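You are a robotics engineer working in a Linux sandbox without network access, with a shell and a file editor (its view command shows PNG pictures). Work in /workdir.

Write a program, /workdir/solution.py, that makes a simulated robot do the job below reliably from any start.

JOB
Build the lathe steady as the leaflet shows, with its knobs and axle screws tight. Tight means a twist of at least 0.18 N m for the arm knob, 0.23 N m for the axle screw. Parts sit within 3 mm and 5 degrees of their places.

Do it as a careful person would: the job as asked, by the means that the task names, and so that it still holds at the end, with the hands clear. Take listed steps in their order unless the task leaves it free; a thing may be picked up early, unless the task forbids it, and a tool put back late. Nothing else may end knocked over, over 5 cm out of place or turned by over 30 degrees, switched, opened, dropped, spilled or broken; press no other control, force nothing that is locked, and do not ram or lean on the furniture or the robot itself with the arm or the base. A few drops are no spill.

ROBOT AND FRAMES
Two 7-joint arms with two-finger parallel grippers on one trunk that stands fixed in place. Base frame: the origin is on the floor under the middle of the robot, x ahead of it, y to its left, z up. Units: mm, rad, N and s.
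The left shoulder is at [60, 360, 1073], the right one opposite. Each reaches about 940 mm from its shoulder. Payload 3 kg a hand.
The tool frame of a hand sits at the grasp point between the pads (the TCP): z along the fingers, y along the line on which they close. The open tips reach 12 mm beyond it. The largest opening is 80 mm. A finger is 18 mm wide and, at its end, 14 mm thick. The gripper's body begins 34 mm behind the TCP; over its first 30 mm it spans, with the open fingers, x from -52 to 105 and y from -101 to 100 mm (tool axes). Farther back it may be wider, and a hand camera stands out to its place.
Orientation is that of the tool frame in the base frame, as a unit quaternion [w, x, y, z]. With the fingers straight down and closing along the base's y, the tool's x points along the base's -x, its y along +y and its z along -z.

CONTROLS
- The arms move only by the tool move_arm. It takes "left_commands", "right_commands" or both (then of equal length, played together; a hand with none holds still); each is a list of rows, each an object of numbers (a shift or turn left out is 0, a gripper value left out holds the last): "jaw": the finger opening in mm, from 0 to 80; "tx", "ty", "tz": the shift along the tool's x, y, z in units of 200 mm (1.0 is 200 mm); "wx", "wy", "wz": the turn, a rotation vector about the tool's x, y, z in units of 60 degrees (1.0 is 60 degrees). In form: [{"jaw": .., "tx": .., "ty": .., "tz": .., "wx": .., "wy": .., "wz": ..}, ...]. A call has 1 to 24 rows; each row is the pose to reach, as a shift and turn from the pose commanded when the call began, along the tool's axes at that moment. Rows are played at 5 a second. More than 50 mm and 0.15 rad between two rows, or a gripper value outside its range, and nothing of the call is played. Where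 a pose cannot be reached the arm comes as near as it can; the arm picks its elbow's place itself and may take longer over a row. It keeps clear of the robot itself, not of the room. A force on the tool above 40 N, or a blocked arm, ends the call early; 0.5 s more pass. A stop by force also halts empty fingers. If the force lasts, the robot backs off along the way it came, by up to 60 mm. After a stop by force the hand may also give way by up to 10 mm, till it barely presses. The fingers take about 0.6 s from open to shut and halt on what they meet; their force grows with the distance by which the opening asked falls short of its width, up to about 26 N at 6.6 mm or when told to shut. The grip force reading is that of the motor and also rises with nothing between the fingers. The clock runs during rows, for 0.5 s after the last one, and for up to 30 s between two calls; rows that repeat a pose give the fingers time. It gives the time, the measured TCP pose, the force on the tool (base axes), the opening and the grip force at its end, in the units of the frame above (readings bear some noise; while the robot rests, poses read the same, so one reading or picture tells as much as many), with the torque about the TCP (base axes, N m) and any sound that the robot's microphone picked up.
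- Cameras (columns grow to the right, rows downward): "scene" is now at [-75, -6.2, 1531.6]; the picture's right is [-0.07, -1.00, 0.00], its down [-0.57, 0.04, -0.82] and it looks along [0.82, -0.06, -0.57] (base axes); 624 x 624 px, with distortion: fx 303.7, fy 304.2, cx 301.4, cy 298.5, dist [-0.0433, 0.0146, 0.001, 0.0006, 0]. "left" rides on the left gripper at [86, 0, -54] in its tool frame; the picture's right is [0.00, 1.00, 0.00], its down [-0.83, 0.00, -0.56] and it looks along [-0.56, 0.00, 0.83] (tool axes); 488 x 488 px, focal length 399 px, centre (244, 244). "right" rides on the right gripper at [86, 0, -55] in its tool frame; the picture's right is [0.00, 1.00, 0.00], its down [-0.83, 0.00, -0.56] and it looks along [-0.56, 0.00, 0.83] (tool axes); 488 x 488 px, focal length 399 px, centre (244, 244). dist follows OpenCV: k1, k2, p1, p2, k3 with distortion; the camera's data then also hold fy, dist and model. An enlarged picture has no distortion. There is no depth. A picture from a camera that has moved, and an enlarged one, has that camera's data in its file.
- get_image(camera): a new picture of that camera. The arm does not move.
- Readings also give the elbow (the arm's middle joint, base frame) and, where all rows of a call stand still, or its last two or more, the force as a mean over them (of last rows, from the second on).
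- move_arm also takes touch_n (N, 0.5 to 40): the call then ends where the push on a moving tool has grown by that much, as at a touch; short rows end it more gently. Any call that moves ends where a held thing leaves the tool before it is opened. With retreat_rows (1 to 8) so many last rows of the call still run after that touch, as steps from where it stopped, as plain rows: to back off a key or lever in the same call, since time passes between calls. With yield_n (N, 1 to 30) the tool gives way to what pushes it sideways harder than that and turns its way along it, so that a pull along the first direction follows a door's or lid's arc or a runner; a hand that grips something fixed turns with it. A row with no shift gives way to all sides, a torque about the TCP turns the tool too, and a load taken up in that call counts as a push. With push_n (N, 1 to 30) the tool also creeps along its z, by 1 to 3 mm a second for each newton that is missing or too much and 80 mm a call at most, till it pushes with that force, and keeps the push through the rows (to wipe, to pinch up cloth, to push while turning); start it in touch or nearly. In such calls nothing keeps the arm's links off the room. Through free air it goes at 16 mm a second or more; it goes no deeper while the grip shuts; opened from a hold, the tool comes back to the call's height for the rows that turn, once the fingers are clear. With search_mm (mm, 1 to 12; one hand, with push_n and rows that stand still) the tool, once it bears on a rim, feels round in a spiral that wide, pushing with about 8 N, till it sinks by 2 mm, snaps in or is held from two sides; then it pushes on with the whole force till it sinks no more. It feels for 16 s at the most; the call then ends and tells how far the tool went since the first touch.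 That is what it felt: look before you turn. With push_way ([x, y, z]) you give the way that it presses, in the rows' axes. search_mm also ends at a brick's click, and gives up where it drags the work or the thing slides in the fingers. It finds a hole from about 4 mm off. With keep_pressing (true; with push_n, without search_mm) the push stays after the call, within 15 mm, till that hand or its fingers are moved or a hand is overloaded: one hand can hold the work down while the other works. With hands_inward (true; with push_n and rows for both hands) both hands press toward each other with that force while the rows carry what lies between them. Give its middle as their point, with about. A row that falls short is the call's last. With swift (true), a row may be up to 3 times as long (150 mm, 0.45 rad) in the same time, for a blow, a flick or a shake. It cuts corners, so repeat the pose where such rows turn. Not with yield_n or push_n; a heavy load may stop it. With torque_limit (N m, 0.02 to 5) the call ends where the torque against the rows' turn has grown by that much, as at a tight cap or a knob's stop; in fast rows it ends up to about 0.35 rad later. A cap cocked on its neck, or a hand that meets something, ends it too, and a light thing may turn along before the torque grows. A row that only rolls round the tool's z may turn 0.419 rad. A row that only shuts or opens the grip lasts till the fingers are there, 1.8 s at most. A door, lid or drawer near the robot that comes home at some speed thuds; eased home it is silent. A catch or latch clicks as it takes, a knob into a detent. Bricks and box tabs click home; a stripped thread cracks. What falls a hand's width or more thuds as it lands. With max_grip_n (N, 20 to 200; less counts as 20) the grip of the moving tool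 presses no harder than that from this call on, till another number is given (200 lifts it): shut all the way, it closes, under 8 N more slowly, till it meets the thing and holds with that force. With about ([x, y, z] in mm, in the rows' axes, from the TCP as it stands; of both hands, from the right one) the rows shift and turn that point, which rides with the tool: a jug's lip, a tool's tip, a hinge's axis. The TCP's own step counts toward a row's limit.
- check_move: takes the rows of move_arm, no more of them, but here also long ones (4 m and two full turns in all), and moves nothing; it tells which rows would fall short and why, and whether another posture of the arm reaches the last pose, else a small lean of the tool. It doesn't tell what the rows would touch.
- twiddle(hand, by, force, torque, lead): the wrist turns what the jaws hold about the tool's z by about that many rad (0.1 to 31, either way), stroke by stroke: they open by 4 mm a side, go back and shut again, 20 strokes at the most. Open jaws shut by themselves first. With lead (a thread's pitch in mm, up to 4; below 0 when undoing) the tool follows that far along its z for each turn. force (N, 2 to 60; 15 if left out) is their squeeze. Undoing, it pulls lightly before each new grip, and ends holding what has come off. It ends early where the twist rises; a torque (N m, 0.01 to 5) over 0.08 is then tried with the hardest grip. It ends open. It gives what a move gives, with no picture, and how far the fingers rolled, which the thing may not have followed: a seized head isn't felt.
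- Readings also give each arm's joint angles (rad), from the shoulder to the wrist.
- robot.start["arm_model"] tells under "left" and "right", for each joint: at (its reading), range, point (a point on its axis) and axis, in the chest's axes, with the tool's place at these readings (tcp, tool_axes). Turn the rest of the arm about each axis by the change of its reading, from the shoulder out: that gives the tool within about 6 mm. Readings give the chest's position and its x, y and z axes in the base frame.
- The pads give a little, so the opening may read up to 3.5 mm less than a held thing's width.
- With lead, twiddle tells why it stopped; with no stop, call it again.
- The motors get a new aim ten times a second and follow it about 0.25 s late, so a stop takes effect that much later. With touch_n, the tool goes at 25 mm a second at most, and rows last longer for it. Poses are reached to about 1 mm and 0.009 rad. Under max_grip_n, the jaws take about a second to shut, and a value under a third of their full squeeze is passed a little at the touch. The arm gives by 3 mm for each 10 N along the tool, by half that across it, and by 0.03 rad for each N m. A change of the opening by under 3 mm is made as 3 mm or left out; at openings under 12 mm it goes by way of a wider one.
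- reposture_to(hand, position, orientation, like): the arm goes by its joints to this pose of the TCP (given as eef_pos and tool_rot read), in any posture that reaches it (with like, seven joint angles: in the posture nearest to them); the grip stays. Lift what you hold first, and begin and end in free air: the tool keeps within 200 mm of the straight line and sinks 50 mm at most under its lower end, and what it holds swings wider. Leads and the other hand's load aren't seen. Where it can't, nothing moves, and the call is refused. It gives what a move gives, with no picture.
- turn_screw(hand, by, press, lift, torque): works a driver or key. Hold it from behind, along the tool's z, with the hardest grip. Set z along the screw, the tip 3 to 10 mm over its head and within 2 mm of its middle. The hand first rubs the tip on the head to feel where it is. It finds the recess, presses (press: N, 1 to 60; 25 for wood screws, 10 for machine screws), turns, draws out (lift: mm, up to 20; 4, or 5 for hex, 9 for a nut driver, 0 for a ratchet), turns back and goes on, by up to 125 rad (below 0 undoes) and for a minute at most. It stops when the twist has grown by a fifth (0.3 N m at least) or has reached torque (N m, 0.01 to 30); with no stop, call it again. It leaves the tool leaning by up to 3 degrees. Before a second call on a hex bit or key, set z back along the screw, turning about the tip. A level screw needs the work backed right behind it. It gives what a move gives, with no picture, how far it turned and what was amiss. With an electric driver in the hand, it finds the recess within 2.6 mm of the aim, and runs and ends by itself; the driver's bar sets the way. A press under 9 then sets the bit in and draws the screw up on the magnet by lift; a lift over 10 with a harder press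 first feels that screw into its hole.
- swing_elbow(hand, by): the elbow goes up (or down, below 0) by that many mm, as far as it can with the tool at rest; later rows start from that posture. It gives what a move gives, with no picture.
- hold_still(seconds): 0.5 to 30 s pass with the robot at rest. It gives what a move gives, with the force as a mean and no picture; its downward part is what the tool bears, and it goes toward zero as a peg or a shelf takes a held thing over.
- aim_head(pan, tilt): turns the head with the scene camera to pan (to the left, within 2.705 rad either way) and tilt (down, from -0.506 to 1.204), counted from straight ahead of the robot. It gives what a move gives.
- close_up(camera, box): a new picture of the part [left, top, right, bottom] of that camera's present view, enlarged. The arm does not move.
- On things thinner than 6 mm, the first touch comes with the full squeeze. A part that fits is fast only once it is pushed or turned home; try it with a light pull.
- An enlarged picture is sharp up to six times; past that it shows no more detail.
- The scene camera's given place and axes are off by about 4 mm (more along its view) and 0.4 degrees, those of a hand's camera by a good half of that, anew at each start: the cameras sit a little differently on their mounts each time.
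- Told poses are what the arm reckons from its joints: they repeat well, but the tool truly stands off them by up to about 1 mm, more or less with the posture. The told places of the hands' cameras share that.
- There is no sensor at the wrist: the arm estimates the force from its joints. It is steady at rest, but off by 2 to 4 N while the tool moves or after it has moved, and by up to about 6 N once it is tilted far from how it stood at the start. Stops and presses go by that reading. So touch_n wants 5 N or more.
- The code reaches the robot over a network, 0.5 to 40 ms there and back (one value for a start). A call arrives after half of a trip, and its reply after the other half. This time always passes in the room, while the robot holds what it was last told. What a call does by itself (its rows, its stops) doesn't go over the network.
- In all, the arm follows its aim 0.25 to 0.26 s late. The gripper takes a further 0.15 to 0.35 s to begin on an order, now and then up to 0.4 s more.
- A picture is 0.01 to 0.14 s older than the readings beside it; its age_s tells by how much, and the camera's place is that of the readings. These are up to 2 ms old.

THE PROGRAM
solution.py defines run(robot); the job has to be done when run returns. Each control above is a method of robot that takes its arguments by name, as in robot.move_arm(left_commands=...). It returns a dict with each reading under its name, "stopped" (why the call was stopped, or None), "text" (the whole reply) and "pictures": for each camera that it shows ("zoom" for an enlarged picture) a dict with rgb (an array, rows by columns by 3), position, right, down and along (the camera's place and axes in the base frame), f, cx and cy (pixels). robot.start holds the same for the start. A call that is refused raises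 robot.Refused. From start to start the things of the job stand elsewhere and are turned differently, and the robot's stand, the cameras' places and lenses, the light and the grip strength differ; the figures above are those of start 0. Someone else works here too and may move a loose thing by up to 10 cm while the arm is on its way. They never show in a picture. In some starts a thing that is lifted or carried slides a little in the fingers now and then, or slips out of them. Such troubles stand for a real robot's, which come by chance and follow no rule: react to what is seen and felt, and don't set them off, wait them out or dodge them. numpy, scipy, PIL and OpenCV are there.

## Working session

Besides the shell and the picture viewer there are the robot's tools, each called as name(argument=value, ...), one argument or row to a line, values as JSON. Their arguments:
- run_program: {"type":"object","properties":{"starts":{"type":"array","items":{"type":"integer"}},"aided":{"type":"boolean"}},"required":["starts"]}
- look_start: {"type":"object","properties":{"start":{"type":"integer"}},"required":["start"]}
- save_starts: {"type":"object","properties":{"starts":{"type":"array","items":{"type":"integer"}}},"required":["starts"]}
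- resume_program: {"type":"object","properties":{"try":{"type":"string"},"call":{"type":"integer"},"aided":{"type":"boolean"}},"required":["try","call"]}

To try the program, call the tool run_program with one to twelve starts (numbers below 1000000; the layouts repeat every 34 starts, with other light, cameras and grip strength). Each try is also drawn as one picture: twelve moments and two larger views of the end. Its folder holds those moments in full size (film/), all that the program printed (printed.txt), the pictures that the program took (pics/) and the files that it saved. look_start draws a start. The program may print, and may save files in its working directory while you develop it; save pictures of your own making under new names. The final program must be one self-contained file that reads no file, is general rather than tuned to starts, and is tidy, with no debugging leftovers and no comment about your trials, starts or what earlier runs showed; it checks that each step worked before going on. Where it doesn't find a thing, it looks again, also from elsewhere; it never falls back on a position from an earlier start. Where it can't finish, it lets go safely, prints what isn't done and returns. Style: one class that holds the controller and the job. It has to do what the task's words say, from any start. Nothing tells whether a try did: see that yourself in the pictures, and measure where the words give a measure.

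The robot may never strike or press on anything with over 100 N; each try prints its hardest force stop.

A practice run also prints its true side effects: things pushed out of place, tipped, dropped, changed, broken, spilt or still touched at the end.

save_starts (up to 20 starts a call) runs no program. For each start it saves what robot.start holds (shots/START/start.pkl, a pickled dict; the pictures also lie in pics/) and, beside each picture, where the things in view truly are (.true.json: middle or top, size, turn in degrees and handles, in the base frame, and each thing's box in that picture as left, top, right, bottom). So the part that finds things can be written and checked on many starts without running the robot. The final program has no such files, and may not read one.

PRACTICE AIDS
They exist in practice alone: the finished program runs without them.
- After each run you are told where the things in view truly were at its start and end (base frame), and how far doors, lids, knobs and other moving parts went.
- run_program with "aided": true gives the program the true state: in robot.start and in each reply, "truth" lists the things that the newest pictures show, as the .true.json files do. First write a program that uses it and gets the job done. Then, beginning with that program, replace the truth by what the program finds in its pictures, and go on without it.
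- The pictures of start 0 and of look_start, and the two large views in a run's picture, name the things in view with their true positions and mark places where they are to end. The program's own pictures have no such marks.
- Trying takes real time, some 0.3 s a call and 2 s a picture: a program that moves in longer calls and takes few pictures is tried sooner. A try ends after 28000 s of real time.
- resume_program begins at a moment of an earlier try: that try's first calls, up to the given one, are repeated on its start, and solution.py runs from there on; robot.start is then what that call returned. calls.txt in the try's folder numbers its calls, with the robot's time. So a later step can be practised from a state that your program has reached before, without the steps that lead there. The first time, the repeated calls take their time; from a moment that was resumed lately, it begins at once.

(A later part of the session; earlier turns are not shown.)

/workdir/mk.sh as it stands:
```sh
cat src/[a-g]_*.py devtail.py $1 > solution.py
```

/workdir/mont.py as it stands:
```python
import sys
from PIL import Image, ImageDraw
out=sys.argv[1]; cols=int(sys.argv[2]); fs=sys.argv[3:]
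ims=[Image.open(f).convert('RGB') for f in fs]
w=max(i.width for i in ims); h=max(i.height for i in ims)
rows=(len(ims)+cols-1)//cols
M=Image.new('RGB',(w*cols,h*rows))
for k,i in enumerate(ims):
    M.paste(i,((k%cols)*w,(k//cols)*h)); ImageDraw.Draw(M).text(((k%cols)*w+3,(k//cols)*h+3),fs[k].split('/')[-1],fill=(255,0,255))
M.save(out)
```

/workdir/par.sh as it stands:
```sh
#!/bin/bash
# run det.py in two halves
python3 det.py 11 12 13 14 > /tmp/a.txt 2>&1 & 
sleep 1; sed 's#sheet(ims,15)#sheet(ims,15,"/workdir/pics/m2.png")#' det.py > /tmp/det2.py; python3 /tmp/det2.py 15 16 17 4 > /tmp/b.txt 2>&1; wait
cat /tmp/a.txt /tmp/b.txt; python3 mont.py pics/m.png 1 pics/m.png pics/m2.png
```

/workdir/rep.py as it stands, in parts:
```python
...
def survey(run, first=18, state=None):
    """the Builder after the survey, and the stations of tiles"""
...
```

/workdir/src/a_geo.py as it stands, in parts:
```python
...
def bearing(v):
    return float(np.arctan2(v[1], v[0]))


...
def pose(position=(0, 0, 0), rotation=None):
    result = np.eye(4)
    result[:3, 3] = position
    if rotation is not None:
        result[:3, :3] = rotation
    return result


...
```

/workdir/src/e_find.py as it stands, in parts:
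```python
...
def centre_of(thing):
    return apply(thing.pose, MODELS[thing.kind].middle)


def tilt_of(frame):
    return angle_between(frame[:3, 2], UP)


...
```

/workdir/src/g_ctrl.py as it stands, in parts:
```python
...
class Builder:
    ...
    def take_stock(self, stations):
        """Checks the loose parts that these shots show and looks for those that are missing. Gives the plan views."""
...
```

```bash
cd /workdir && cat src/g_ctrl.py | sed -n 760,1000p; cat devtail.py
```

```text
                self.see_key(hand)
        self.seize(self.key, Bag(hand=hand, grip=grip, opening=45), tool, -tool[:3, 2])
        self.key.stowed = False
        if self.withdraw(hand, 62, -tool[:3, 2]):
            raise RuntimeError("the key did not come out")

    def head_of(self, index, ring):
        return apply(ring @ self.fitted["screw", index], UP * MODELS["screw"].height)

    def tighten_screw(self, index):
        """Drives a screw home with the key."""
        if self.held is None:
            self.take_key()
        hand, seat = self.held.hand, seat_of("screw", index, self.fitted)
        for _ in range(6):
            head = self.head_of(index, self.ring)
            yaw = bearing(head - SHOULDERS[hand]) + deg(45)
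            self.travel(hand, tool_pose(head + UP * (KEY_GRIP + 35), yaw))
            self.see_held()
            if tilt_of(self.tool(hand) @ self.held.part) > deg(3):
                raise RuntimeError("the key has swung in the fingers")
            head = self.head_of(index, self.seat_in(self.see_ring(hand), "screw", index))
            tool = tool_pose(head, yaw)
            tool = shifted(tool, head - apply(tool, self.held.part[:3, 3]))
            if self.lower(hand, shifted(tool, UP * 6), 6.0, ((14, 8), (0, 3))) > 3:
                raise RuntimeError("the key was stopped above the screw")
            reply = self.call("turn_screw", hand=hand, by=60.0, press=10.0, lift=5.0, torque=SCREW_TORQUE)
            rise = max(0.0, (self.fitted["screw", index] - seat)[2, 3] - PITCH * reply.get("turned", 0) / (2 * np.pi))
            self.fitted["screw", index] = shifted(seat, UP * rise)
            self.free_key(index)
            if "twist" in (reply["stopped"] or ""):
                self.tight.add(("screw", index))
                return
        raise RuntimeError("the screw did not draw tight")

    def free_key(self, index):
        """Eases the key out of a screw's socket, in which it jams unless it stands upright and free of twist."""
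        held, level = self.held, self.head_of(index, self.ring)[2]
        key = self.tool(held.hand) @ held.part
        tip, straight = np.r_[key[:2, 3], min(key[2, 3], level - 3)], held.grip.part
        held.part = shifted(straight, (held.part - straight)[:3] @ [0, 0, KEY_GRIP, 1])
        for rounds in range(1, 4):
            upright = level_pose(tip, bearing(key[:3, 0]) + deg(3))
            sways = [heading(row * np.pi / 3) * deg(0.8) * rounds + UP * deg(3) * np.sin(row * np.pi / 2) for row in range(18)]
            frames = [shifted(turned(upright, sway, tip), UP * 0.7 * row) for row, sway in enumerate(sways)]
            self.play(held.hand, [upright @ inverse(held.part)] * 2 + [frame @ inverse(held.part) for frame in frames])
            self.glide(held.hand, shifted(upright, UP * 30) @ inverse(held.part), 8, settle=2)
            found = self.sight_ring(held.hand)
            if found.match > 0.45 and np.linalg.norm((self.head_of(index, found.pose) - tip)[:2]) < 6:
                self.ring = found.pose
                return
            self.lower(held.hand, upright @ inverse(held.part), 6.0, ((8, 5), (0, 2)))
        self.withdraw(held.hand)

    def return_key(self):
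        """Puts the key back into its block, turned as it was."""
        held, self.attempt = self.held, None
        hand, stood = held.hand, level_pose(self.key.pose[:3, 3], bearing(self.key.pose[:3, 0]))
        for _ in range(5):
            tool = within_reach(hand, stood, held.part, KEY_DEPTH, 2.5)
            up = (tool @ held.part)[:3, 2]
            self.travel(hand, shifted(tool, up * 75))
            self.see_held()
            board = fit([self.look(hand)], MODELS["board"].layers[2:], self.board, [1, 1, 0, 0, 0, 0], 2).pose
            tool = within_reach(hand, pose(apply(board, KEY_BLOCK - UP * KEY_DEPTH), stood[:3, :3]), held.part, KEY_DEPTH, 2.5)
            up = (tool @ held.part)[:3, 2]
            height = self.lower(hand, tool, 7.0, ((55, 10), (44, 4), (34, 1.5), (0, 3)), up)
            if 8 < height < KEY_DEPTH + 4:
                feel = {"search_mm": 3} if height > KEY_DEPTH - 3 else {}
                self.move(hand, [{}] * (3 if feel else 12), push_n=8, push_way=(-up @ tool[:3, :3]).tolist(), **feel)
                height = (self.tool(hand) - tool)[:3, 3] @ up
            if height < 12:
                self.release(45, up)
                self.see_key(hand)
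                return
            self.withdraw(hand, 62 - min(height, 45), up)
        raise RuntimeError("the key would not go into its block")

    def see_key(self, hand):
        """Corrects the key's pose in its block from where a hand is."""
        found = fit_key([self.look(hand)], self.board, self.key.pose)
        self.key.stowed = found.match > 0.3
        if not self.key.stowed:
            raise RuntimeError("the key is not in its block")
        self.key.pose = found.pose

    # ------------------------------------------------------------ the job

    def standing_in(self, solids):
        """The loose parts that reach into some solids."""
        mask = build_up(np.zeros(MAP_SIZE, np.float32), solids)
        return [thing for thing in self.loose if height_at(mask, apply(thing.pose, MODELS[thing.kind].skin)).any()]

    def hemmed_in(self, ring):
        """The loose parts that would be hard to take beside the finished steady."""
        parts = [Bag(kind=kind, pose=ring @ seat_of(kind, index, {})) for kind in ORDER for index in range(COUNTS[kind])]
        room = margins(build_up(self.bench, solids_of([Bag(kind="ring", pose=ring), *parts])))
        return [thing for thing in self.standing_in(self.reserved(ring)) if self.pick_cost(thing, grips(thing.kind, True), room) > 8]

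    def ring_goal(self):
        """The best pose for the ring, with the solids that it passes on the way there."""
        fixed, choices = build_up(self.bench, solids_of([self.key])), []
        for cost, goal in ring_places(self.ring, self.home, self.board)[:80]:
            lane = [placed(blend(self.ring, goal, share), solid) for share in (0, 0.33, 0.67, 1) for solid in RING_LANE]
            if fixed[build_up(np.zeros(MAP_SIZE, np.float32), lane) > 0].max() < self.board[2, 3] + 1:
                choices.append(Bag(cost=cost + 0.7 * len(self.standing_in(lane)), goal=goal, lane=lane))
        if not choices:
            raise RuntimeError("the ring has no room to move")
        return cheapest(choices).goal, cheapest(choices).lane

    def place_ring(self):
        """Clears the room that the steady needs, and slides the ring a little if a seat is out of reach."""
        for _ in range(12):
            goal, lane = (self.ring, []) if ring_cost(self.ring, 798) < 99 else self.ring_goal()
            blockers = self.standing_in(lane) + (self.hemmed_in(goal) if len(self.fitted) < 2 else [])
            plan = next(filter(None, (self.plan_clearing(thing, lane + self.reserved(goal)) for thing in blockers)), None)
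            if plan:
                self.shift(plan)
            elif not lane:
                return
            elif self.standing_in(lane):
                raise RuntimeError("a part is in the ring's way")
            else:
                self.slide_ring(goal)
        raise RuntimeError("the ring could not be brought within reach")

    def slide_ring(self, goal):
        others = solids_of([*self.loose, self.key])
        rooms = [margins(build_up(self.bench, others + solids_of([Bag(kind=kind, pose=ring @ frame) for (kind, _), frame in self.fitted.items()])
                                  + solids_of([Bag(kind="ring", pose=ring)])[1:])) for ring in (self.ring, goal)]
        choices = ring_grips()
        plan = cheapest(plan for hand in HANDS for plan in pairings(
            *[stances(hand, ring[None], choices, room, 0.0, self.bias) for ring, room in zip((self.ring, goal), rooms)]))
        if not plan:
            raise RuntimeError("the ring cannot be gripped")
        stance, hand, self.attempt = plan.pick, plan.pick.hand, plan.pick.tool
        self.travel(hand, shifted(stance.tool, UP * HOVER), stance.opening)
        self.see_ring(hand)
        self.seize(Bag(kind="ring"), stance, self.ring @ stance.grip.tool)
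        start, self.held = self.ring, None
        stopped = self.play(hand, [blend(start, goal, share) @ stance.grip.tool for share in np.linspace(0, 1, 16)[1:]], touch_n=25)
        self.ring = shifted(self.tool(hand) @ stance.grip.part, 0)
        self.ring = level_pose(np.r_[self.ring[:2, 3], start[2, 3]], bearing(self.ring[:3, 0]))
        self.set_jaw(hand, stance.opening)
        self.withdraw(hand)
        self.see_ring(hand)
        if stopped:
            raise RuntimeError("the ring met something")

    def regroup(self):
        """After a setback: frees the hands and looks again at the ring and at the place where it happened."""
        for hand in HANDS:
            if self.tool(hand)[2, 3] < BENCH_LEVEL + 150:
                self.withdraw(hand)
            self.untangle(hand)
        if self.board is None:
            return
        if self.held:
            self.return_key() if self.held.kind == "key" else self.set_down(self.held.origin)
        stations = self.tour(self.stations_near(self.ring, self.ring if self.attempt is None else self.attempt))
        found = fit(sum(stations, []), assembly(self.fitted), self.ring, [5, 5, 0, 0, 0, 0.05], 10, slack=SLACK)
        if found.match > 0.45:
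            self.ring = found.pose
        else:
            self.seek_ring()
        if self.unchecked:
            self.confirm(*self.unchecked)
        self.take_stock(stations)

    def persist(self, step, *arguments):
        """Carries out a step, and tries again after a setback."""
        for _ in range(6):
            try:
                if self.unsure:
                    self.regroup()
                    self.unsure = False
                return step(*arguments)
            except (RuntimeError, self.robot.Refused) as setback:
                print("Setback:", setback)
                self.unsure = True
                self.flops += [] if self.attempt is None else [self.attempt]
        raise RuntimeError("too many setbacks")

    def next_step(self):
        """The first step of the leaflet that is still to do, with its arguments."""
        for kind, index in self.fitted:
            if kind == "arm" and self.misplaced(index):
                return self.ease_knob if ("knob", index) in self.tight else self.centre_arm, index
            if kind == "knob" and (kind, index) not in self.tight:
                return self.tighten_knob, index
            if kind == "screw" and (kind, index) not in self.snug:
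                return self.start_screw, index
        for kind in ORDER:
            if sum(key[0] == kind for key in self.fitted) < COUNTS[kind]:
                return self.add, kind
        for index in range(len(STUDS)):
            if ("screw", index) not in self.tight:
                return self.tighten_screw, index
        return (self.return_key,) if self.held else None

    def build(self):
        self.persist(self.get_bearings)
        for _ in range(90):
            if self.next_step():
                self.persist(self.advance)

    def advance(self):
        if self.next_step():
            step, *arguments = self.next_step()
            step(*arguments)

    def wind_up(self):
        """Puts back what is still held and takes the hands away."""
        if self.held:
            self.persist(self.return_key if self.held.kind == "key" else self.regroup)
        for hand in HANDS:
            self.travel(hand, PARKED[hand], 80)

    def undone(self):
        wanted = [(kind, index) for kind in ORDER for index in range(COUNTS[kind])]
        return ([f"{kind} {index + 1} is not mounted" for kind, index in wanted if (kind, index) not in self.fitted]
                + [f"{kind} {index + 1} is not tight" for kind, index in self.fitted
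                   if kind in THREAD_START and (kind, index) not in self.tight]
                + ["the key is not in its block"] * bool(self.key and not self.key.stowed))


def run(robot):
    builder = Builder(robot)
    for stage in (builder.build, builder.wind_up):
        try:
            stage()
        except (RuntimeError, robot.Refused) as trouble:
            print("Giving up:", trouble)
    print("Not done: " + "; ".join(builder.undone()) if builder.undone() else "The lathe steady is built.")


# ======== development logging (not part of the final program)
import sys, time, traceback, pickle
LOG = open('log.txt', 'w')
np.set_printoptions(precision=2, suppress=True, linewidth=220)
DEV = Bag(depth=0, calls=0, b=None, truth={}, pics=0, t0=time.time())
def log(*a):
    t = DEV.b.state['t'] if DEV.b else 0
    print('%4d %6.1f %s' % (DEV.calls, t, ' ' * DEV.depth) + ' '.join(str(x) for x in a), file=LOG, flush=True)
def desc(F):
    return '%s tilt%.1f>%d yaw%.1f' % (F[:3, 3].round(1), np.degrees(tilt_of(F)), np.degrees(bearing(F[:3, 2])), np.degrees(bearing(F[:3, 0])))
def tdesc(F):
    yaw, lean = attitude(F)
    return '%s yaw%d lean%d>%d' % (F[:3, 3].round(1), np.degrees(yaw), np.degrees(np.linalg.norm(lean)), np.degrees(bearing(lean)))
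def short(x):
    if isinstance(x, np.ndarray) and x.shape == (4, 4): return tdesc(x) if x[2, 2] < -0.2 else desc(x)
    if isinstance(x, Bag):
        if hasattr(x, 'push'): return 'PLAN PUSH cost %.1f | %s | %s %s -> %s' % (x.push.cost, short(x.thing), x.push.hand, tdesc(x.push.tool), x.push.end[:3, 3].round())
        if hasattr(x, 'pick'): return 'PLAN idx %s cost %.1f | %s | pick %s | put %s' % (getattr(x, 'index', '?'), x.cost, short(getattr(x, 'thing', '')), short(x.pick), short(x.put))
        if hasattr(x, 'grip') and hasattr(x, 'tool'): return '%s %s g%s%s open%d' % (x.hand, tdesc(x.tool), x.grip.family, x.grip.tool[:3, 3].round(1), x.opening)
        if hasattr(x, 'pose'): return '%s %s m%.2f' % (getattr(x, 'kind', ''), desc(x.pose), getattr(x, 'merit', 0))
        return ''
    if isinstance(x, float): return '%.2f' % x
    if isinstance(x, (list, tuple)): return ''
    return str(x) if isinstance(x, (str, int, bool, np.floating, np.bool_)) else ''
def traced(name, args=True, result=True):
    inner = getattr(Builder, name)
    def outer(self, *a, **k):
        DEV.b = self
        if args: log('>' + name, *[short(x) for x in a[:args if args is not True else None]])
        DEV.depth += 1; t = time.process_time()
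        try: r = inner(self, *a, **k)
        except Exception as e:
            if not getattr(e, 'told', 0): log('!!', name, repr(e)); e.told = 1
            raise
        finally: DEV.depth -= 1
        if result and r is not None: log('<' + name, short(r), '(%.0fs)' % (time.process_time() - t) if time.process_time() - t > 3 else '')
        return r
    setattr(Builder, name, outer)
for n in 'ease_knob centre_arm get_bearings slide_ring add regroup start_screw free_key tighten_knob tighten_screw take_key return_key wind_up seek_ring calibrate'.split(): traced(n)
for n in 'pick set_down mount push'.split(): traced(n, 1 if n == 'mount' else 0)
traced('confirm', 0); traced('plan', 0); traced('plan_clearing', 0); traced('insert', 0)
_call = Builder.call
def call(self, control, **k):
    DEV.b = self
    try: r = _call(self, control, **k)
    except self.robot.Refused as e: log('REFUSED', control, e); raise
    DEV.calls += 1
    if r.get('truth'):
        DEV.truth = r['truth']
    hand = k.get('hand') or ('left' if 'left_commands' in k else 'right')
    if r['stopped'] or control in ('twiddle', 'turn_screw', 'swing_elbow', 'reposture_to') or 'search_mm' in k or 'push_n' in k:
        extra = [l for l in r['text'].split('\n') if not l.startswith(('stopped', 'stops so', 't:', 'left_', 'right_', 'chest', 'head')) and 'joints allow' not in l and 'truth' not in l]
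        log('*', control, {a: b for a, b in k.items() if 'commands' not in a and a != 'hand'}, tdesc(self.tool(hand)), 'F', r.get(hand + '_wrist_force'), 'Tz', r.get(hand + '_ft_torque', [0] * 3)[2], 'w', self.jaw(hand), str(r['stopped'])[:110], extra or '')
    return r
Builder.call = call
_lower = Builder.lower
def lower(self, hand, target, *a, **k):
    r = _lower(self, hand, target, *a, **k); e = inverse(target) @ self.tool(hand)
    log('lower', hand, 'off', (self.tool(hand) - target)[:3, 3], 'rot %.1f' % np.degrees(np.linalg.norm(turn_vector(e[:3, :3]))), 'F', self.state[hand + '_wrist_force'], 'str %d' % posture(hand, target)[0]); return r
Builder.lower = lower
_jaw = Builder.set_jaw
def set_jaw(self, hand, opening):
    _jaw(self, hand, opening)
    if opening == 0: log('shut', self.jaw(hand))
Builder.set_jaw = set_jaw
NAMES = {'steady foot': 'foot', 'slotted arm': 'arm', 'clamp washer': 'washer', 'brass axle': 'axle', 'steady wheel': 'wheel', 'arm knob': 'knob', 'axle screw': 'screw', 'steady ring': 'ring'}
def overlay(shots, layers, F, tag, focus=None):
    s = shots[0]; im = np.ascontiguousarray(s.image.astype(np.uint8))
    for u in project(s, apply(F, outline(s, layers, F, 4, focus)[0])): im[int(u[1] + .5), int(u[0] + .5)] = (255, 0, 255)
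    cv2.imwrite('f%04d_%s.jpg' % (DEV.calls, tag), im[..., ::-1], [cv2.IMWRITE_JPEG_QUALITY, 92])
_fit = fit
def fit(shots, layers, frame, *a, **k):
    r = _fit(shots, layers, frame, *a, **k); who = sys._getframe(1).f_code.co_name
    if who == '<genexpr>': who = sys._getframe(2).f_code.co_name
    if who == 'best_of': who = sys._getframe(3).f_code.co_name
    if who == 'see_arm': DEV.arm.append(r)
    who = who.replace('sight_ring', 'see_ring')
    if who in ('see_ring', 'see_held', 'seat_in', 'see_seated', 'regroup', 'get_bearings', 'return_key', 'fit_key'):
        if who in ('see_ring', 'see_seated', 'see_held'): DEV.fits.append((r, frame, shots, layers)); return r
        log('fit', who, 'd', (r.pose - frame)[:3, 3], 'r', np.degrees(turn_vector(r.pose[:3, :3] @ frame[:3, :3].T)).round(1), 'match %.2f/%d' % (r.match, r.seen))
        if len(shots) == 1 and who != 'seat_in': overlay(shots, layers, r.pose, who)
    return r
DEV.fits = []
def summed(name):
    inner = getattr(Builder, name)
    def outer(self, *a):
        res = None
        try: res = inner(self, *a); return res
        finally:
            if DEV.fits:
                F = DEV.fits[0][1]; r, _, shots, layers = max(DEV.fits, key=lambda f: f[0].match + 9 * (f[0].pose is getattr(res, 'pose', None) or self.held is not None and f[0].pose is self.held.part))
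                log('fit', name, 'd', (r.pose - F)[:3, 3], 'r', np.degrees(turn_vector(r.pose[:3, :3] @ F[:3, :3].T)).round(1)[0 if name == 'see_held' else 2:], 'match %.2f/%d' % (r.match, r.seen), 'of', ' '.join('%d' % (100 * f[0].match) for f in DEV.fits) if len(DEV.fits) > 1 else '')
                overlay(shots, layers, r.pose, name); DEV.fits = []
    setattr(Builder, name, outer)
summed('sight_ring'); summed('see_seated'); summed('see_held')
def true_seats(b):
    T = DEV.truth.get('things', []) if isinstance(DEV.truth, dict) else DEV.truth
    ring = [t for t in T if isinstance(t, dict) and t.get('name') == 'steady ring']
    if not ring: return
    c = np.array(ring[0]['centre'][:2]) + 12.5 * b.ring[:2, 0]; R = level_pose([*c, b.ring[2, 3]], bearing(b.ring[:3, 0]))
    near = [(NAMES[t['name']], apply(inverse(R), t['centre'])) for t in T if t.get('name') in NAMES and t is not ring[0]]
    log('TRUE ring d', c - b.ring[:2, 3], *['%s r%.1f a%.1f z%.0f;' % (k, np.hypot(*p[:2]), np.degrees(bearing(p)), p[2]) for k, p in near if np.hypot(*p[:2]) < 140 and k in ('arm', 'axle', 'knob', 'screw')])
_arm = Builder.see_arm
def see_arm(self, shot, index):
    r = _arm(self, shot, index); e = inverse(seat_of('arm', index, {})) @ self.fitted['arm', index]
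    log('arm%d' % index, r, 'at', e[:2, 3], 'yaw %.1f' % np.degrees(bearing(e[:3, 0])), 'hole', apply(e, [HOLE, 0, 0])[:2] - [HOLE, 0], ' '.join('%.2f/%d' % (f.match, f.seen) for f in DEV.arm)); DEV.arm = []; true_seats(self)
    return r
Builder.see_arm = see_arm; DEV.arm = []
_examine = examine
def examine(kind, shots, frame, ground, reach):
    r = _examine(kind, shots, frame, ground, reach)
    if sys._getframe(1).f_code.co_name == 'see_loose':
        log('seen', short(r), 'd', centre_of(r) - apply(frame, MODELS[kind].middle)); overlay(shots, MODELS[kind].layers, r.pose, 'pick')
    return r
_stock = Builder.take_stock
def take_stock(self, stations):
    r = _stock(self, stations); log('stock: ring', desc(self.ring), 'key', desc(self.key.pose), 'missing', {k: self.missing(k) for k in COUNTS if self.missing(k)})
    for k in COUNTS: log('   ', k, *['%s t%d m%.2f;' % (centre_of(t).round().astype(int), np.degrees(tilt_of(t.pose)), t.merit) for t in self.loose if t.kind == k])
    return r
Builder.take_stock = take_stock
_persist = Builder.persist
def persist(self, step, *a):
    r = _persist(self, step, *a)
    state = {k: v for k, v in vars(self).items() if k not in ('robot', 'state', 'bench')}
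    state['bench'] = self.bench.astype(np.float16) if not hasattr(DEV, 'saved') or DEV.saved is not self.bench else None; DEV.saved = self.bench
    pickle.dump(state, open('state%04d.pkl' % DEV.calls, 'wb'))
    return r
Builder.persist = persist
_run = run
def run(robot):
    try: _run(robot)
    except Exception: log(traceback.format_exc()); raise
    finally:
        log('END undone', DEV.b.undone(), 'real %.0f' % (time.time() - DEV.t0), 'cpu %.0f' % time.process_time())
```

```bash
cd /workdir && time ./par.sh 2>&1 | cut -c1-220 | tail -70
```

```text
--- 11 19 {'arm': 1.5, 'foot': 0.7, 'wheel': 1.0, 'axle': 2.1, 'screw': 15.5, 'knob': 8.1, 'washer': 3.6}
   screw 0.47 [e10.0 tilt 79+1 flat1 [ 655. -433.  756.]] 
--- 12 19 {'arm': 1.8, 'foot': 0.7, 'wheel': 0.9, 'axle': 1.0, 'screw': 1.5, 'knob': 10.7, 'washer': 0.9}
   arm 0.89 [e3.1 tilt 7-1 flat0 [830. 388. 748.]] 
--- 13 19 {'arm': 1.4, 'foot': 0.7, 'wheel': 0.9, 'axle': 0.9, 'screw': 3.6, 'knob': 2.2, 'washer': 1.8}
   screw 0.82 [e2.6 tilt 96+2 flat0 [ 592. -391.  750.]] 
--- 14 19 {'arm': 1.8, 'foot': 0.9, 'wheel': 0.9, 'axle': 1.0, 'screw': 1.6, 'knob': 2.2, 'washer': 1.6}
--- 15 19 {'arm': 1.9, 'foot': 0.8, 'wheel': 1.9, 'axle': 1.2, 'screw': 2.3, 'knob': 3.7, 'washer': 1.6}
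--- 16 19 {'arm': 1.2, 'foot': 0.8, 'wheel': 1.9, 'axle': 1.0, 'screw': 2.3, 'knob': 6.5, 'washer': 1.5}
--- 17 19 {'arm': 1.6, 'foot': 0.7, 'wheel': 0.9, 'axle': 2.0, 'screw': 2.1, 'knob': 2.2, 'washer': 2.1}
--- 4 19 {'arm': 1.1, 'foot': 0.7, 'wheel': 0.9, 'axle': 0.9, 'screw': 1.4, 'knob': 4.3, 'washer': 2.1}
real	1m14.261s
user	2m5.338s
sys	0m0.770s
```

```bash
cd /workdir && cat rep.py && sed -n 1,290p src/e_find.py
```

```text
# replay of a real run's pictures: b = at(run, call) -> Builder with the last saved state <= call, whose look() gives that call's picture
exec(open('/workdir/dev.py').read())
import pickle
np.set_printoptions(precision=2, suppress=True, linewidth=200)
def picture(f):
    p=json.load(open(f[:-4]+'.json')); p['rgb']=np.array(Image.open(f).convert('RGB')); return p
def cam(p):
    U,_,V=np.linalg.svd(np.c_[p['right'],p['down'],p['along']]); return pose(p['position'],U@V)
def pics(run):
    calls=[(int(l.split()[0]),l.split()[3]) for l in open(f'/workdir/runs/{run}/calls.txt') if l.split()[3] in('get_image','close_up')]
    files=[f for f in sorted(glob.glob(f'/workdir/runs/{run}/pics/*.png'),key=lambda f:int(os.path.basename(f).split('_')[0])) if not os.path.basename(f).startswith('000')]
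    return dict(zip([c for c,_ in calls],files))
def at(run,call,state=None,jaw=40):
    b=Builder.__new__(Builder); b.resets=[]
    for f in sorted(glob.glob(f'/workdir/runs/{run}/state*.pkl')):
        if int(f[-8:-4])<=(state or call):
            s=pickle.load(open(f,'rb')); bench=s.pop('bench'); vars(b).update(s)
            if bench is not None: b.bench=bench.astype(np.float32)
    f=pics(run)[call]; b.hand='left' if 'left' in os.path.basename(f) else 'right'; p=picture(f)
    T=cam(p)@inverse(pose([86,0,-54.5],np.array([[0,1,0],[-.829,0,-.559],[-.559,0,.829]]).T))
    b.tool=lambda hand:T; b.jaw=lambda hand:jaw
    b.call=lambda *a,**k:{'pictures':{'left':p,'right':p,'zoom':p}}
    return b
def survey(run, first=18, state=None):
    """the Builder after the survey, and the stations of tiles"""
    P=pics(run); calls=[c for c in P if c>=first and 'zoom' in P[c]][:24]
    b=at(run,calls[0],state or int(sorted(glob.glob(f'/workdir/runs/{run}/state*.pkl'))[0][-8:-4])); tiles=[]
    starts={h:picture(f'/workdir/runs/{run}/pics/000_{h}.png') for h in HANDS}
    for k,c in enumerate(calls):
        hand=STATIONS[k//4][0]; p=picture(P[c])
        T=cam(p)@inverse(pose([86,0,-54.5],np.array([[0,1,0],[-.829,0,-.559],[-.559,0,.829]]).T))
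        b.tool=lambda hand:T; b.jaw=lambda hand:80; b.call=lambda *a,**k:{'pictures':{'zoom':p}}
        tiles.append(b.look(hand,[0,0,1,1]))
    return b,[tiles[i:i+4] for i in range(0,24,4)]
# ---------------------------------------------------------------- finding things

def plan_view(shot, image, middle, span, step):
    """A square of the level through middle, seen from straight above (rows along x), and its points."""
    ticks = np.arange(-span, span + 1, step)
    points = middle + np.stack([*np.meshgrid(ticks, ticks, indexing="ij"), np.zeros((len(ticks),) * 2)], -1)
    return sample(image, project(shot, points)), points


def find_ring(shot, layers, level):
    """The fit of the ring, which is sought as a bright band between a dark bore and a dark surround."""
    grey = cv2.GaussianBlur(shot.image.mean(-1), (0, 0), 1.5 * scale_at(shot, unproject(shot, shot.centre, level)))
    grey = np.minimum(grey, np.percentile(grey, 70))
    view, points = plan_view(shot, grey, unproject(shot, shot.centre, level + RING_TOP), 330, 3)
    radius = np.hypot(*np.meshgrid(*[np.arange(-141, 142, 3)] * 2))
    bands = [(radius > low) & (radius < high) for low, high in ((69, 122), (45, 62), (130, 142))]
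    pattern = sum(weight * band / band.sum() for weight, band in zip((2, -1, -1), bands))
    centre = points.reshape(-1, 3)[cv2.filter2D(view, -1, pattern).argmax()] - UP * RING_TOP
    ring = fit([shot], [layer(MODELS["ring"].solids[0])], pose(centre), [8, 8, 5, 0, 0, 0], 10).pose
    bright = np.array([[x, y, RING_TOP] for x in (-132, -144) for y in np.linspace(-62, 62, 6)])
    dim = np.vstack([bright * [0, 1, 1] - [160, 0, 0], [[-130, 80, RING_TOP], [-130, -80, RING_TOP]],
                     *[solid.cloud[4:] * 0.7 + solid.frame[:3, 3] * 0.3 for solid in MODELS["ring"].layers[1].solids]])
    frames = [ring @ level_pose((0, 0, 0), yaw) for yaw in deg(np.arange(0, 360, 2))]
    merit = [np.subtract(*[sample(grey, project(shot, apply(frame, spots))[None]).mean() for spots in (bright, dim)])
             for frame in frames]
    return best_of(fit([shot], layers, frames[(np.argmax(merit) + third) % 180], [3, 3, 4, 0, 0, 0.05], 5)
                   for third in (0, 60, 120))


COUNTS = {"arm": 3, "foot": 1, "wheel": 3, "axle": 3, "screw": 3, "knob": 3, "washer": 3}
SLACK = 0.6
BARS, DISCS = ("arm", "foot"), ("washer", "wheel")
REST_TILTS = {"arm": [0], "foot": [0], "washer": [0, 90], "wheel": [0, 90], "knob": [0, 53, 90, 180],
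              "axle": [0, 99], "screw": [80]}


def greenness(logs):
    return logs[..., 1] - (logs[..., 0] + logs[..., 2]) / 2


def tones(shot, ground, level):
    """Log colours, freed of exposure and cast so that the mat, which lies at `level`, reads zero."""
    logs = np.log(cv2.GaussianBlur(shot.image, (0, 0), 1) + 4)
    grid = np.stack(np.meshgrid(*[np.linspace(4, side - 5, 30) for side in shot.size]), -1)
    points, colours = unproject(shot, grid, level), sample(logs, grid)
    heights = height_at(ground, points)
    usable = in_view(shot, points) & (np.abs(heights - level) < 35) & (greenness(colours) < 0.15)
    offsets = colours - np.where(np.abs(heights - level)[..., None] < 1, 0, [0.74, 0.65, 0.63])
    return logs - np.median(offsets[usable if usable.any() else ...].reshape(-1, 3), 0).astype(np.float32)


def likeness(kind, logs):
    """How well colours (see tones) suit a kind of part, from 0 to 1."""
    light, warmth, green = logs.mean(-1), logs[..., 0] - logs[..., 2], greenness(logs)
    if kind in ("knob", "screw"):
        dark = ramp(-light - 5 * green, 0.1, 0.7) if kind == "knob" else ramp(-light, 0.3, 2.0)
        return dark * (1 - ramp(warmth, 0.25, 0.5)) * (1 - ramp(green, 0.1, 0.2))
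    if kind == "washer":
        return ramp(light - 2.5 * warmth, 0.25, 0.75) * (1 - ramp(green, 0.1, 0.2))
    if kind in BARS:
        return ramp(warmth, 0.2, 0.32) * (0.5 + 0.5 * ramp((green - 0.03 * warmth) * (1 if kind == "foot" else -1), -0.02, 0.02))
    return ramp(warmth, 0.3, 0.55) * (0.2 + 0.8 * ramp((green - 0.13 * warmth) * (1 if kind == "axle" else -1), -0.03, 0.03))


def colour_share(kind, shots, frame):
    """How much of a part's place has the part's colour, in the picture where that is most."""
    solids = MODELS[kind].layers[-1].solids
    points = apply(frame, np.vstack([0.8 * skin(solid)[::3] + 0.2 * solid.frame[:3, 3] for solid in solids]))
    shares = [likeness(kind, sample(shot.tones, project(shot, points)[None])[0][in_sight(shot, points)]) for shot in shots]
    return float(max(share.sum() / max(len(share), 0.3 * len(points)) for share in shares))


def bush_evidence(shots, frame):
    """How much more brass than other colour there is where a knob in this pose would show its bush."""
    bush, head = MODELS["knob"].solids[:2]
    points, total = 0.85 * skin(bush) + 0.15 * bush.frame[:3, 3], 0.0
    for shot in shots:
        rays = apply(inverse(frame), shot.frame[:3, 3]) - points
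        crossings = points + rays * (2 * bush.half[2] - points[:, 2:]) / rays[:, 2:]
        bare = apply(frame, points[(rays[:, 2] < 0) | (np.hypot(*crossings[:, :2].T) > head.half[0] + 3)])
        bare = bare[in_sight(shot, bare)]
        if len(bare):
            colours = sample(shot.tones, project(shot, bare)[None])[0]
            total += (ramp(colours[:, 0] - colours[:, 2], 0.3, 0.55) - 0.3).sum()
    return total


def flipped(frame, height):
    """A pose turned upside down about a point on its z axis."""
    return frame @ pose(UP * 2 * height, turn([np.pi, 0, 0]))


def centred(kind, centre, rotation):
    return pose(centre - rotation @ MODELS[kind].middle, rotation)


def centre_of(thing):
    return apply(thing.pose, MODELS[thing.kind].middle)


def tilt_of(frame):
    return angle_between(frame[:3, 2], UP)


def terrain(heights):
    """A height map with a narrowed and a widened copy, which allow for errors beside steps."""
    return Bag(exact=heights, narrow=-widen(-heights, 2), wide=widen(heights, 2))


def lowered(kind, frame, ground):
    """The frame moved up or down till the part touches the ground."""
    return shifted(frame, -UP * headroom(ground.narrow, frame, MODELS[kind].skin))


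def overhang(kind, frame, ground):
    """How far a part's middle lies outside the points that bear it."""
    points = apply(frame, MODELS[kind].skin)
    borne = points[points[:, 2] - height_at(ground.wide, points) < 2, :2]
    if len(borne) < 2:
        return np.inf
    middle = apply(frame, MODELS[kind].middle)[:2]
    return max(0.0, -cv2.pointPolygonTest(cv2.convexHull((borne - middle).astype(np.float32)), (0, 0), True))


def attitudes(kind, tilts, step):
    """Rotations of a part with these tilts, about every so many degrees around."""
    found = []
    for tilt in tilts:
        span = 360 if tilt % 180 or kind in BARS else 60 if kind == "knob" else 1
        spin = turn(UP * deg(30 if kind == "knob" else 0))
        found += [turn(UP * yaw) @ turn([0, deg(tilt), 0]) @ spin for yaw in deg(np.arange(0, span, step))]
    return found


def levelled(kind, frame):
    """The frame turned to the nearest tilt that the part can have on level ground."""
    if kind in DISCS and frame[2, 2] < 0:
        frame = flipped(frame, MODELS[kind].middle[2])
    tilt = deg(min(REST_TILTS[kind], key=lambda rest: abs(deg(rest) - tilt_of(frame))))
    axis = heading(bearing(frame[:3, 2])) * np.sin(tilt) + UP * np.cos(tilt)
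    return turned(frame, swing(frame[:3, 2], axis), apply(frame, MODELS[kind].middle))


def grounded(kind, frame, shots, ground):
    """The frame moved along the line of sight till the part touches the ground."""
    ray = np.mean([shot.frame[:3, 3] for shot in shots], 0) - apply(frame, MODELS[kind].middle)
    frames = np.array([shifted(frame, ray / ray[2] * rise) for rise in np.arange(-14, 14.1, 1.0)])
    return lowered(kind, frames[np.abs(headroom(ground.narrow, frames, MODELS[kind].skin)).argmin()], ground)


def examine(kind, shots, frame, ground, reach):
    """Fits a loose part near a pose, as lying flat and as leaning, and gives the likelier with its merit."""
    shape, tip = MODELS[kind], 0.08 if kind in BARS else 0.3
    first = fit(shots, shape.layers, frame, [reach, reach, 2, tip, tip, 0.3], reach, shape.middle, SLACK)
    if kind == "knob":  # its outline hardly tells on which side the bush is
        first.pose = max(first.pose, flipped(first.pose, shape.solids[1].frame[2, 3]), key=lambda side: bush_evidence(shots, side))
    things = [Bag(kind=kind, pose=first.pose, flat=False, merit=0.0)]
    for flat, start in ((True, levelled(kind, first.pose)), (False, first.pose)) if first.match > 0.3 else ():
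        doubt = [2, 2, 0.05, 0, 0, 0.1] if flat else [2, 2, 0.3, tip / 2, tip / 2, 0.1]
        found = fit(shots, shape.layers, grounded(kind, start, shots, ground), doubt, 2.5, shape.middle, SLACK)
        merit = found.match * min(1.0, found.seen / 25) * ramp(colour_share(kind, shots, found.pose), 0.05, 0.5)
        merit -= 0.06 * (not flat) + 0.05 * min(4.0, overhang(kind, found.pose, ground))
        things.append(Bag(kind=kind, pose=found.pose, flat=flat, merit=float(merit)))
    return max(things, key=lambda thing: thing.merit)


def identify(kind, shots, centre, rotations, ground):
    """The best fit of a part around a place. If no given rotation serves well, other attitudes are tried."""
    def best(frames, *rivals):
        fits = [examine(kind, shots, lowered(kind, frame, ground), ground, 10 if kind in BARS else 6) for frame in frames]
        return max([*rivals, *fits], key=lambda thing: thing.merit)

    thing = best([centred(kind, centre, rotation) for rotation in rotations])
    if kind in (*BARS, "screw") and 0.2 < thing.merit < 0.9:
        length = thing.pose[:3, 2] * 8 if kind == "screw" else thing.pose[:3, 0] * 14
        thing = best([shifted(thing.pose, length * steps) for steps in (-2, -1, 1, 2)], thing)
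    if thing.flat and thing.merit > (0.85 if kind in BARS else 0.68) or colour_share(kind, shots, thing.pose) < 0.15:
        return thing
    if kind in BARS:
        return best([turned(thing.pose, thing.pose[:3, axis] * tip, centre_of(thing))
                     for axis, tip in ((0, 0.3), (0, -0.3), (1, 0.1), (1, -0.1))], thing)
    tilts = {"screw": (55, 85, 115), "axle": (45, 80, 115), "knob": (25, 55, 90)}.get(kind, (25, 55))
    return best([centred(kind, centre, rotation) for rotation in attitudes(kind, tilts, 45)], thing)


def stencil(kind, rotation, step):
    """A filter that answers to a part's outline as seen from above."""
    half = int((70 if kind in BARS else 32) / step)
    frame, body = centred(kind, np.zeros(3), rotation), np.zeros((2 * half + 1,) * 2, np.uint8)
    for solid in MODELS[kind].solids:
        paint(body, apply(frame, solid.cloud)[:, 1::-1] / step + half)
    around = cv2.dilate(body, np.ones((7, 7), np.uint8)).astype(np.float32) - body
    if kind in DISCS and rotation[2, 2] > 0.9:
        cv2.circle(body, (half, half), int((3 if kind == "washer" else 10) / step), 0, -1)
    return (body / body.sum() - around / around.sum()).astype(np.float32)


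def mosaic(shots, level):
    """The tones of pictures that were taken from one place, as seen from above on a level."""
    middle = np.mean([unproject(shot, (shot.size - 1) / 2, level) for shot in shots], 0)
    view = None
    for shot in shots:
        colours, points = plan_view(shot, shot.tones, middle, 250, 2)
        seen = in_view(shot, points, -4)
        view = view or Bag(tones=colours, points=points, seen=seen, step=2, eye=shot.frame[:3, 3])
        view.tones[seen], view.seen = colours[seen], view.seen | seen
    return view


def footprint(solids, view, margin):
    """The mask of solids in a view from above."""
    mask, level = np.zeros(view.seen.shape, np.uint8), view.points[0, 0, 2]
    for solid in solids:
        points = view.eye + (solid.cloud - view.eye) * (level - view.eye[2]) / (solid.cloud[:, 2:] - view.eye[2])
        paint(mask, (points - view.points[0, 0])[:, 1::-1] / view.step)
    return widen(mask, int(np.ceil(margin / view.step))) > 0


def sightings(kind, view, ground, known, count):
    """Places that look like a part: (strength, centre, likely rotations). `known` solids are left out."""
    rotations = attitudes(kind, REST_TILTS[kind], 10 if kind in BARS else 15)
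    rise = height_at(ground.wide, view.points) - view.points[..., 2]
    vacant = view.seen & ~footprint(known, view, 2) & (rise > -25)
    evidence = (likeness(kind, view.tones) * vacant).astype(np.float32)
    answers = np.array([cv2.filter2D(evidence, -1, stencil(kind, rotation, view.step)) for rotation in rotations])
    best = answers.max(0) * (vacant & (rise < 60))
    for _ in range(count):
        peak = np.unravel_index(best.argmax(), best.shape)
        order = np.argsort(-answers[(slice(None), *peak)])
        chosen = [*order[:2], *[index for index in order if rotations[index][2, 2] > 0.9][:1]]
        centre = view.points[peak]
        lift = height_at(ground.narrow, centre) + (6 if kind == "screw" else MODELS[kind].middle[2]) - centre[2]
        yield best[peak], centre + (view.eye - centre) * lift / (view.eye - centre)[2], [rotations[i] for i in set(chosen)]
        best[np.linalg.norm(view.points - centre, axis=-1) < (40 if kind in BARS else 14)] = 0


def facing(shots, point):
    """The shots that show some of the surroundings of a point."""
    return [shot for shot in shots if (np.abs(project(shot, point) - shot.size / 2) < shot.size / 2 + 25).all()]


def overlap(first, second):
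    """Whether two fits claim the same room."""
    near = np.linalg.norm(centre_of(first) - centre_of(second))
    return near < (25 if first.kind in BARS else 7 if "screw" in (first.kind, second.kind) else 15)


def find_parts(kind, wanted, shots, views, ground, known):
    """The best `wanted` loose parts of a kind."""
    found, tried = [], []
    places = [place for view in views for place in sightings(kind, view, ground, known, wanted + 6)]
    for strength, centre, rotations in sorted(places, key=lambda place: -place[0]):
        if strength < 0.08 or len(tried) > wanted + 12 or sum(thing.merit > 0.5 for thing in found) >= wanted:
            break
        spots = tried + [centre_of(thing) for thing in found if thing.merit > 0.5]
        if all(np.hypot(*(centre - spot)[:2]) > 8 for spot in spots) and facing(shots, centre):
            tried.append(centre)
            thing = identify(kind, facing(shots, centre), centre, rotations, ground)
            if thing.merit > max([0.3] + [other.merit for other in found if overlap(thing, other)]):
                found = [other for other in found if not overlap(thing, other)] + [thing]
    return sorted(found, key=lambda thing: -thing.merit)[:wanted]


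def fit_key(shots, board, frame):
    """The fit of the key, which can lean in its block, from about this pose."""
    screen = build_up(np.zeros(MAP_SIZE, np.float32), [placed(board, MODELS["board"].solids[-1])])
    shots = [Bag(**{**vars(shot), "screen": screen}) for shot in shots]
    for reach in (6, 2):
        found = fit(shots, MODELS["key"].layers, frame, [0.4, 0.4, 0.5, 0.04, 0.04, 0.2], reach, UP * 22, SLACK * (len(shots) > 1))
        frame = found.pose
    return found


def cloth_solids(view):
    """Blocks that stand for a green cloth in a view from above."""
    green = cv2.erode((view.seen & (greenness(view.tones) > 0.2) & (likeness("axle", view.tones) < 0.1)).astype(np.uint8),
                      np.ones((5, 5), np.uint8))
    return [block(14, 14, 0, point[2] + 15, point[:2]) for point in view.points[::4, ::4][green[::4, ::4] > 0]]


def bench_heights(board):
    """Height map of the bench with the board, the leaflet that leans behind it and the planks beside that."""
    leaflet = [block(200, 700, 0, 30 + 2.4 * depth, (300 + depth, -30)) for depth in range(0, 130, 5)]
    planks = [block(200, 220, 0, 10, (256, y)) for y in (-561, 561)]
    solids = [block(900, 1350, -50, -BOARD_TOP, (255, 0)), block(310, 800, -BOARD_TOP, 0), *MODELS["board"].solids[1:]]
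    return build_up(np.zeros(MAP_SIZE, np.float32), [placed(board, solid) for solid in solids + leaflet + planks])


def solids_of(things):
    return [placed(thing.pose, solid) for thing in things for solid in MODELS[thing.kind].solids]
```

```bash
cd /workdir && cat > /tmp/k1.py <<'E'
exec(open('/workdir/rep.py').read())
import sys
for run in sys.argv[1:]:
    b,st=survey(run)
    old=[t for t in b.loose if t.kind=='knob']
    print(run,'old',[(centre_of(t).round(),round(np.degrees(tilt_of(t.pose))),round(t.merit,2)) for t in old])
    b.loose=[t for t in b.loose if t.kind!='knob']
    b.take_stock(st)
    print(run,'new',[(centre_of(t).round(),round(np.degrees(tilt_of(t.pose))),round(np.degrees(bearing(t.pose[:3,2]))),round(t.merit,2)) for t in b.loose if t.kind=='knob'])
E
(python3 /tmp/k1.py 026_start18 026_start1 > /tmp/a.txt 2>&1 &  python3 /tmp/k1.py 026_start3 026_start5 024_start0 > /tmp/b.txt 2>&1; wait); cat /tmp/a.txt /tmp/b.txt; grep -n -i knob all_truth.txt | head -30
```

```text
026_start18 old [(array([618., 382., 751.]), 0, 0.86), (array([638., 191., 760.]), 0, 0.74)]
026_start18 new [(array([616., 382., 752.]), 0, 26, 0.88), (array([924., 157., 755.]), 90, 42, 0.83), (array([637., 192., 761.]), 0, 15, 0.77)]
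026_start1 old [(array([847., 219., 760.]), 0, 0.87), (array([871., 278., 760.]), 0, 0.86), (array([692., 119., 760.]), 0, 0.68)]
026_start1 new [(array([844., 218., 759.]), 0, -2, 0.88), (array([870., 276., 759.]), 0, -86, 0.86), (array([690., 118., 759.]), 0, -117, 0.68)]
026_start3 old [(array([875., 170., 760.]), 0, 0.88), (array([861., 313., 760.]), 0, 0.77), (array([813., 183., 760.]), 0, 0.7)]
026_start3 new [(array([872., 171., 760.]), 0, 86, 0.86), (array([857., 313., 760.]), 0, 167, 0.76), (array([810., 184., 760.]), 0, 163, 0.7)]
026_start5 old [(array([844., 394., 751.]), 0, 0.93), (array([903., 240., 760.]), 0, 0.92), (array([773., 240., 760.]), 0, 0.72)]
026_start5 new [(array([842., 395., 751.]), 0, 112, 0.93), (array([900., 240., 760.]), 0, 86, 0.91), (array([772., 240., 760.]), 0, 115, 0.73)]
024_start0 old [(array([851., 268., 760.]), 0, 0.84), (array([882., 331., 760.]), 0, 0.81)]
024_start0 new [(array([923., 175., 754.]), 90, 15, 0.85), (array([848., 267., 760.]), 0, 132, 0.84), (array([879., 330., 760.]), 0, 165, 0.82)]
2:   arm knob [882.0, 332.0, 760.0] yaw -11.0 tilt 0 [749.0, 771.0] 
19:   arm knob [872.0, 277.0, 760.0] yaw -20.0 tilt 0 [749.0, 771.0] 
36:   arm knob [808.0, 174.0, 760.0] yaw 146.0 tilt 0 [749.0, 771.0] 
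53:   arm knob [862.0, 313.0, 760.0] yaw 35.0 tilt 0 [749.0, 771.0] 
70:   arm knob [846.0, 286.0, 751.0] yaw -4.0 tilt 0 [740.0, 762.0] 
87:   arm knob [775.0, 240.0, 760.0] yaw 167.0 tilt 0 [749.0, 771.0] 
104:   arm knob [751.0, 282.0, 760.0] yaw -94.0 tilt 0 [749.0, 771.0] 
121:   arm knob [748.0, 340.0, 760.0] yaw 100.0 tilt 0 [749.0, 771.0] 
138:   arm knob [841.0, 237.0, 760.0] yaw 34.0 tilt 0 [749.0, 771.0] 
155:   arm knob [868.0, 332.0, 760.0] yaw 3.0 tilt 0 [749.0, 771.0] 
172:   arm knob [873.0, 341.0, 760.0] yaw -99.0 tilt 0 [749.0, 771.0] 
189:   arm knob [823.0, 312.0, 753.0] yaw -12.0 tilt 53 [735.0, 771.0] 
206:   arm knob [756.0, 267.0, 760.0] yaw -142.0 tilt 0 [749.0, 771.0] 
223:   arm knob [877.0, 310.0, 760.0] yaw -90.0 tilt 0 [749.0, 771.0] 
240:   arm knob [825.0, 372.0, 751.0] yaw 144.0 tilt 0 [740.0, 762.0] 
257:   arm knob [642.0, 188.0, 760.0] yaw 79.0 tilt 0 [749.0, 771.0] 
274:   arm knob [860.0, 277.0, 760.0] yaw -89.0 tilt 0 [749.0, 771.0] 
291:   arm knob [815.0, 337.0, 751.0] yaw -144.0 tilt 0 [740.0, 762.0] 
292:   arm knob [873.0, 347.0, 751.0] yaw 166.0 tilt 0 [740.0, 762.0] 
308:   arm knob [618.0, 382.0, 751.0] yaw -62.0 tilt 0 [740.0, 762.0] 
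325:   arm knob [745.0, 251.0, 760.0] yaw 54.0 tilt 0 [749.0, 771.0] 
```

```bash
cd /workdir && rm -rf src_bak10 && cp -r src src_bak10 && ./mk.sh && python3 -c "import ast;ast.parse(open('solution.py').read())" && wc solution.py
```

```text
  2410  15981 130876 solution.py
```

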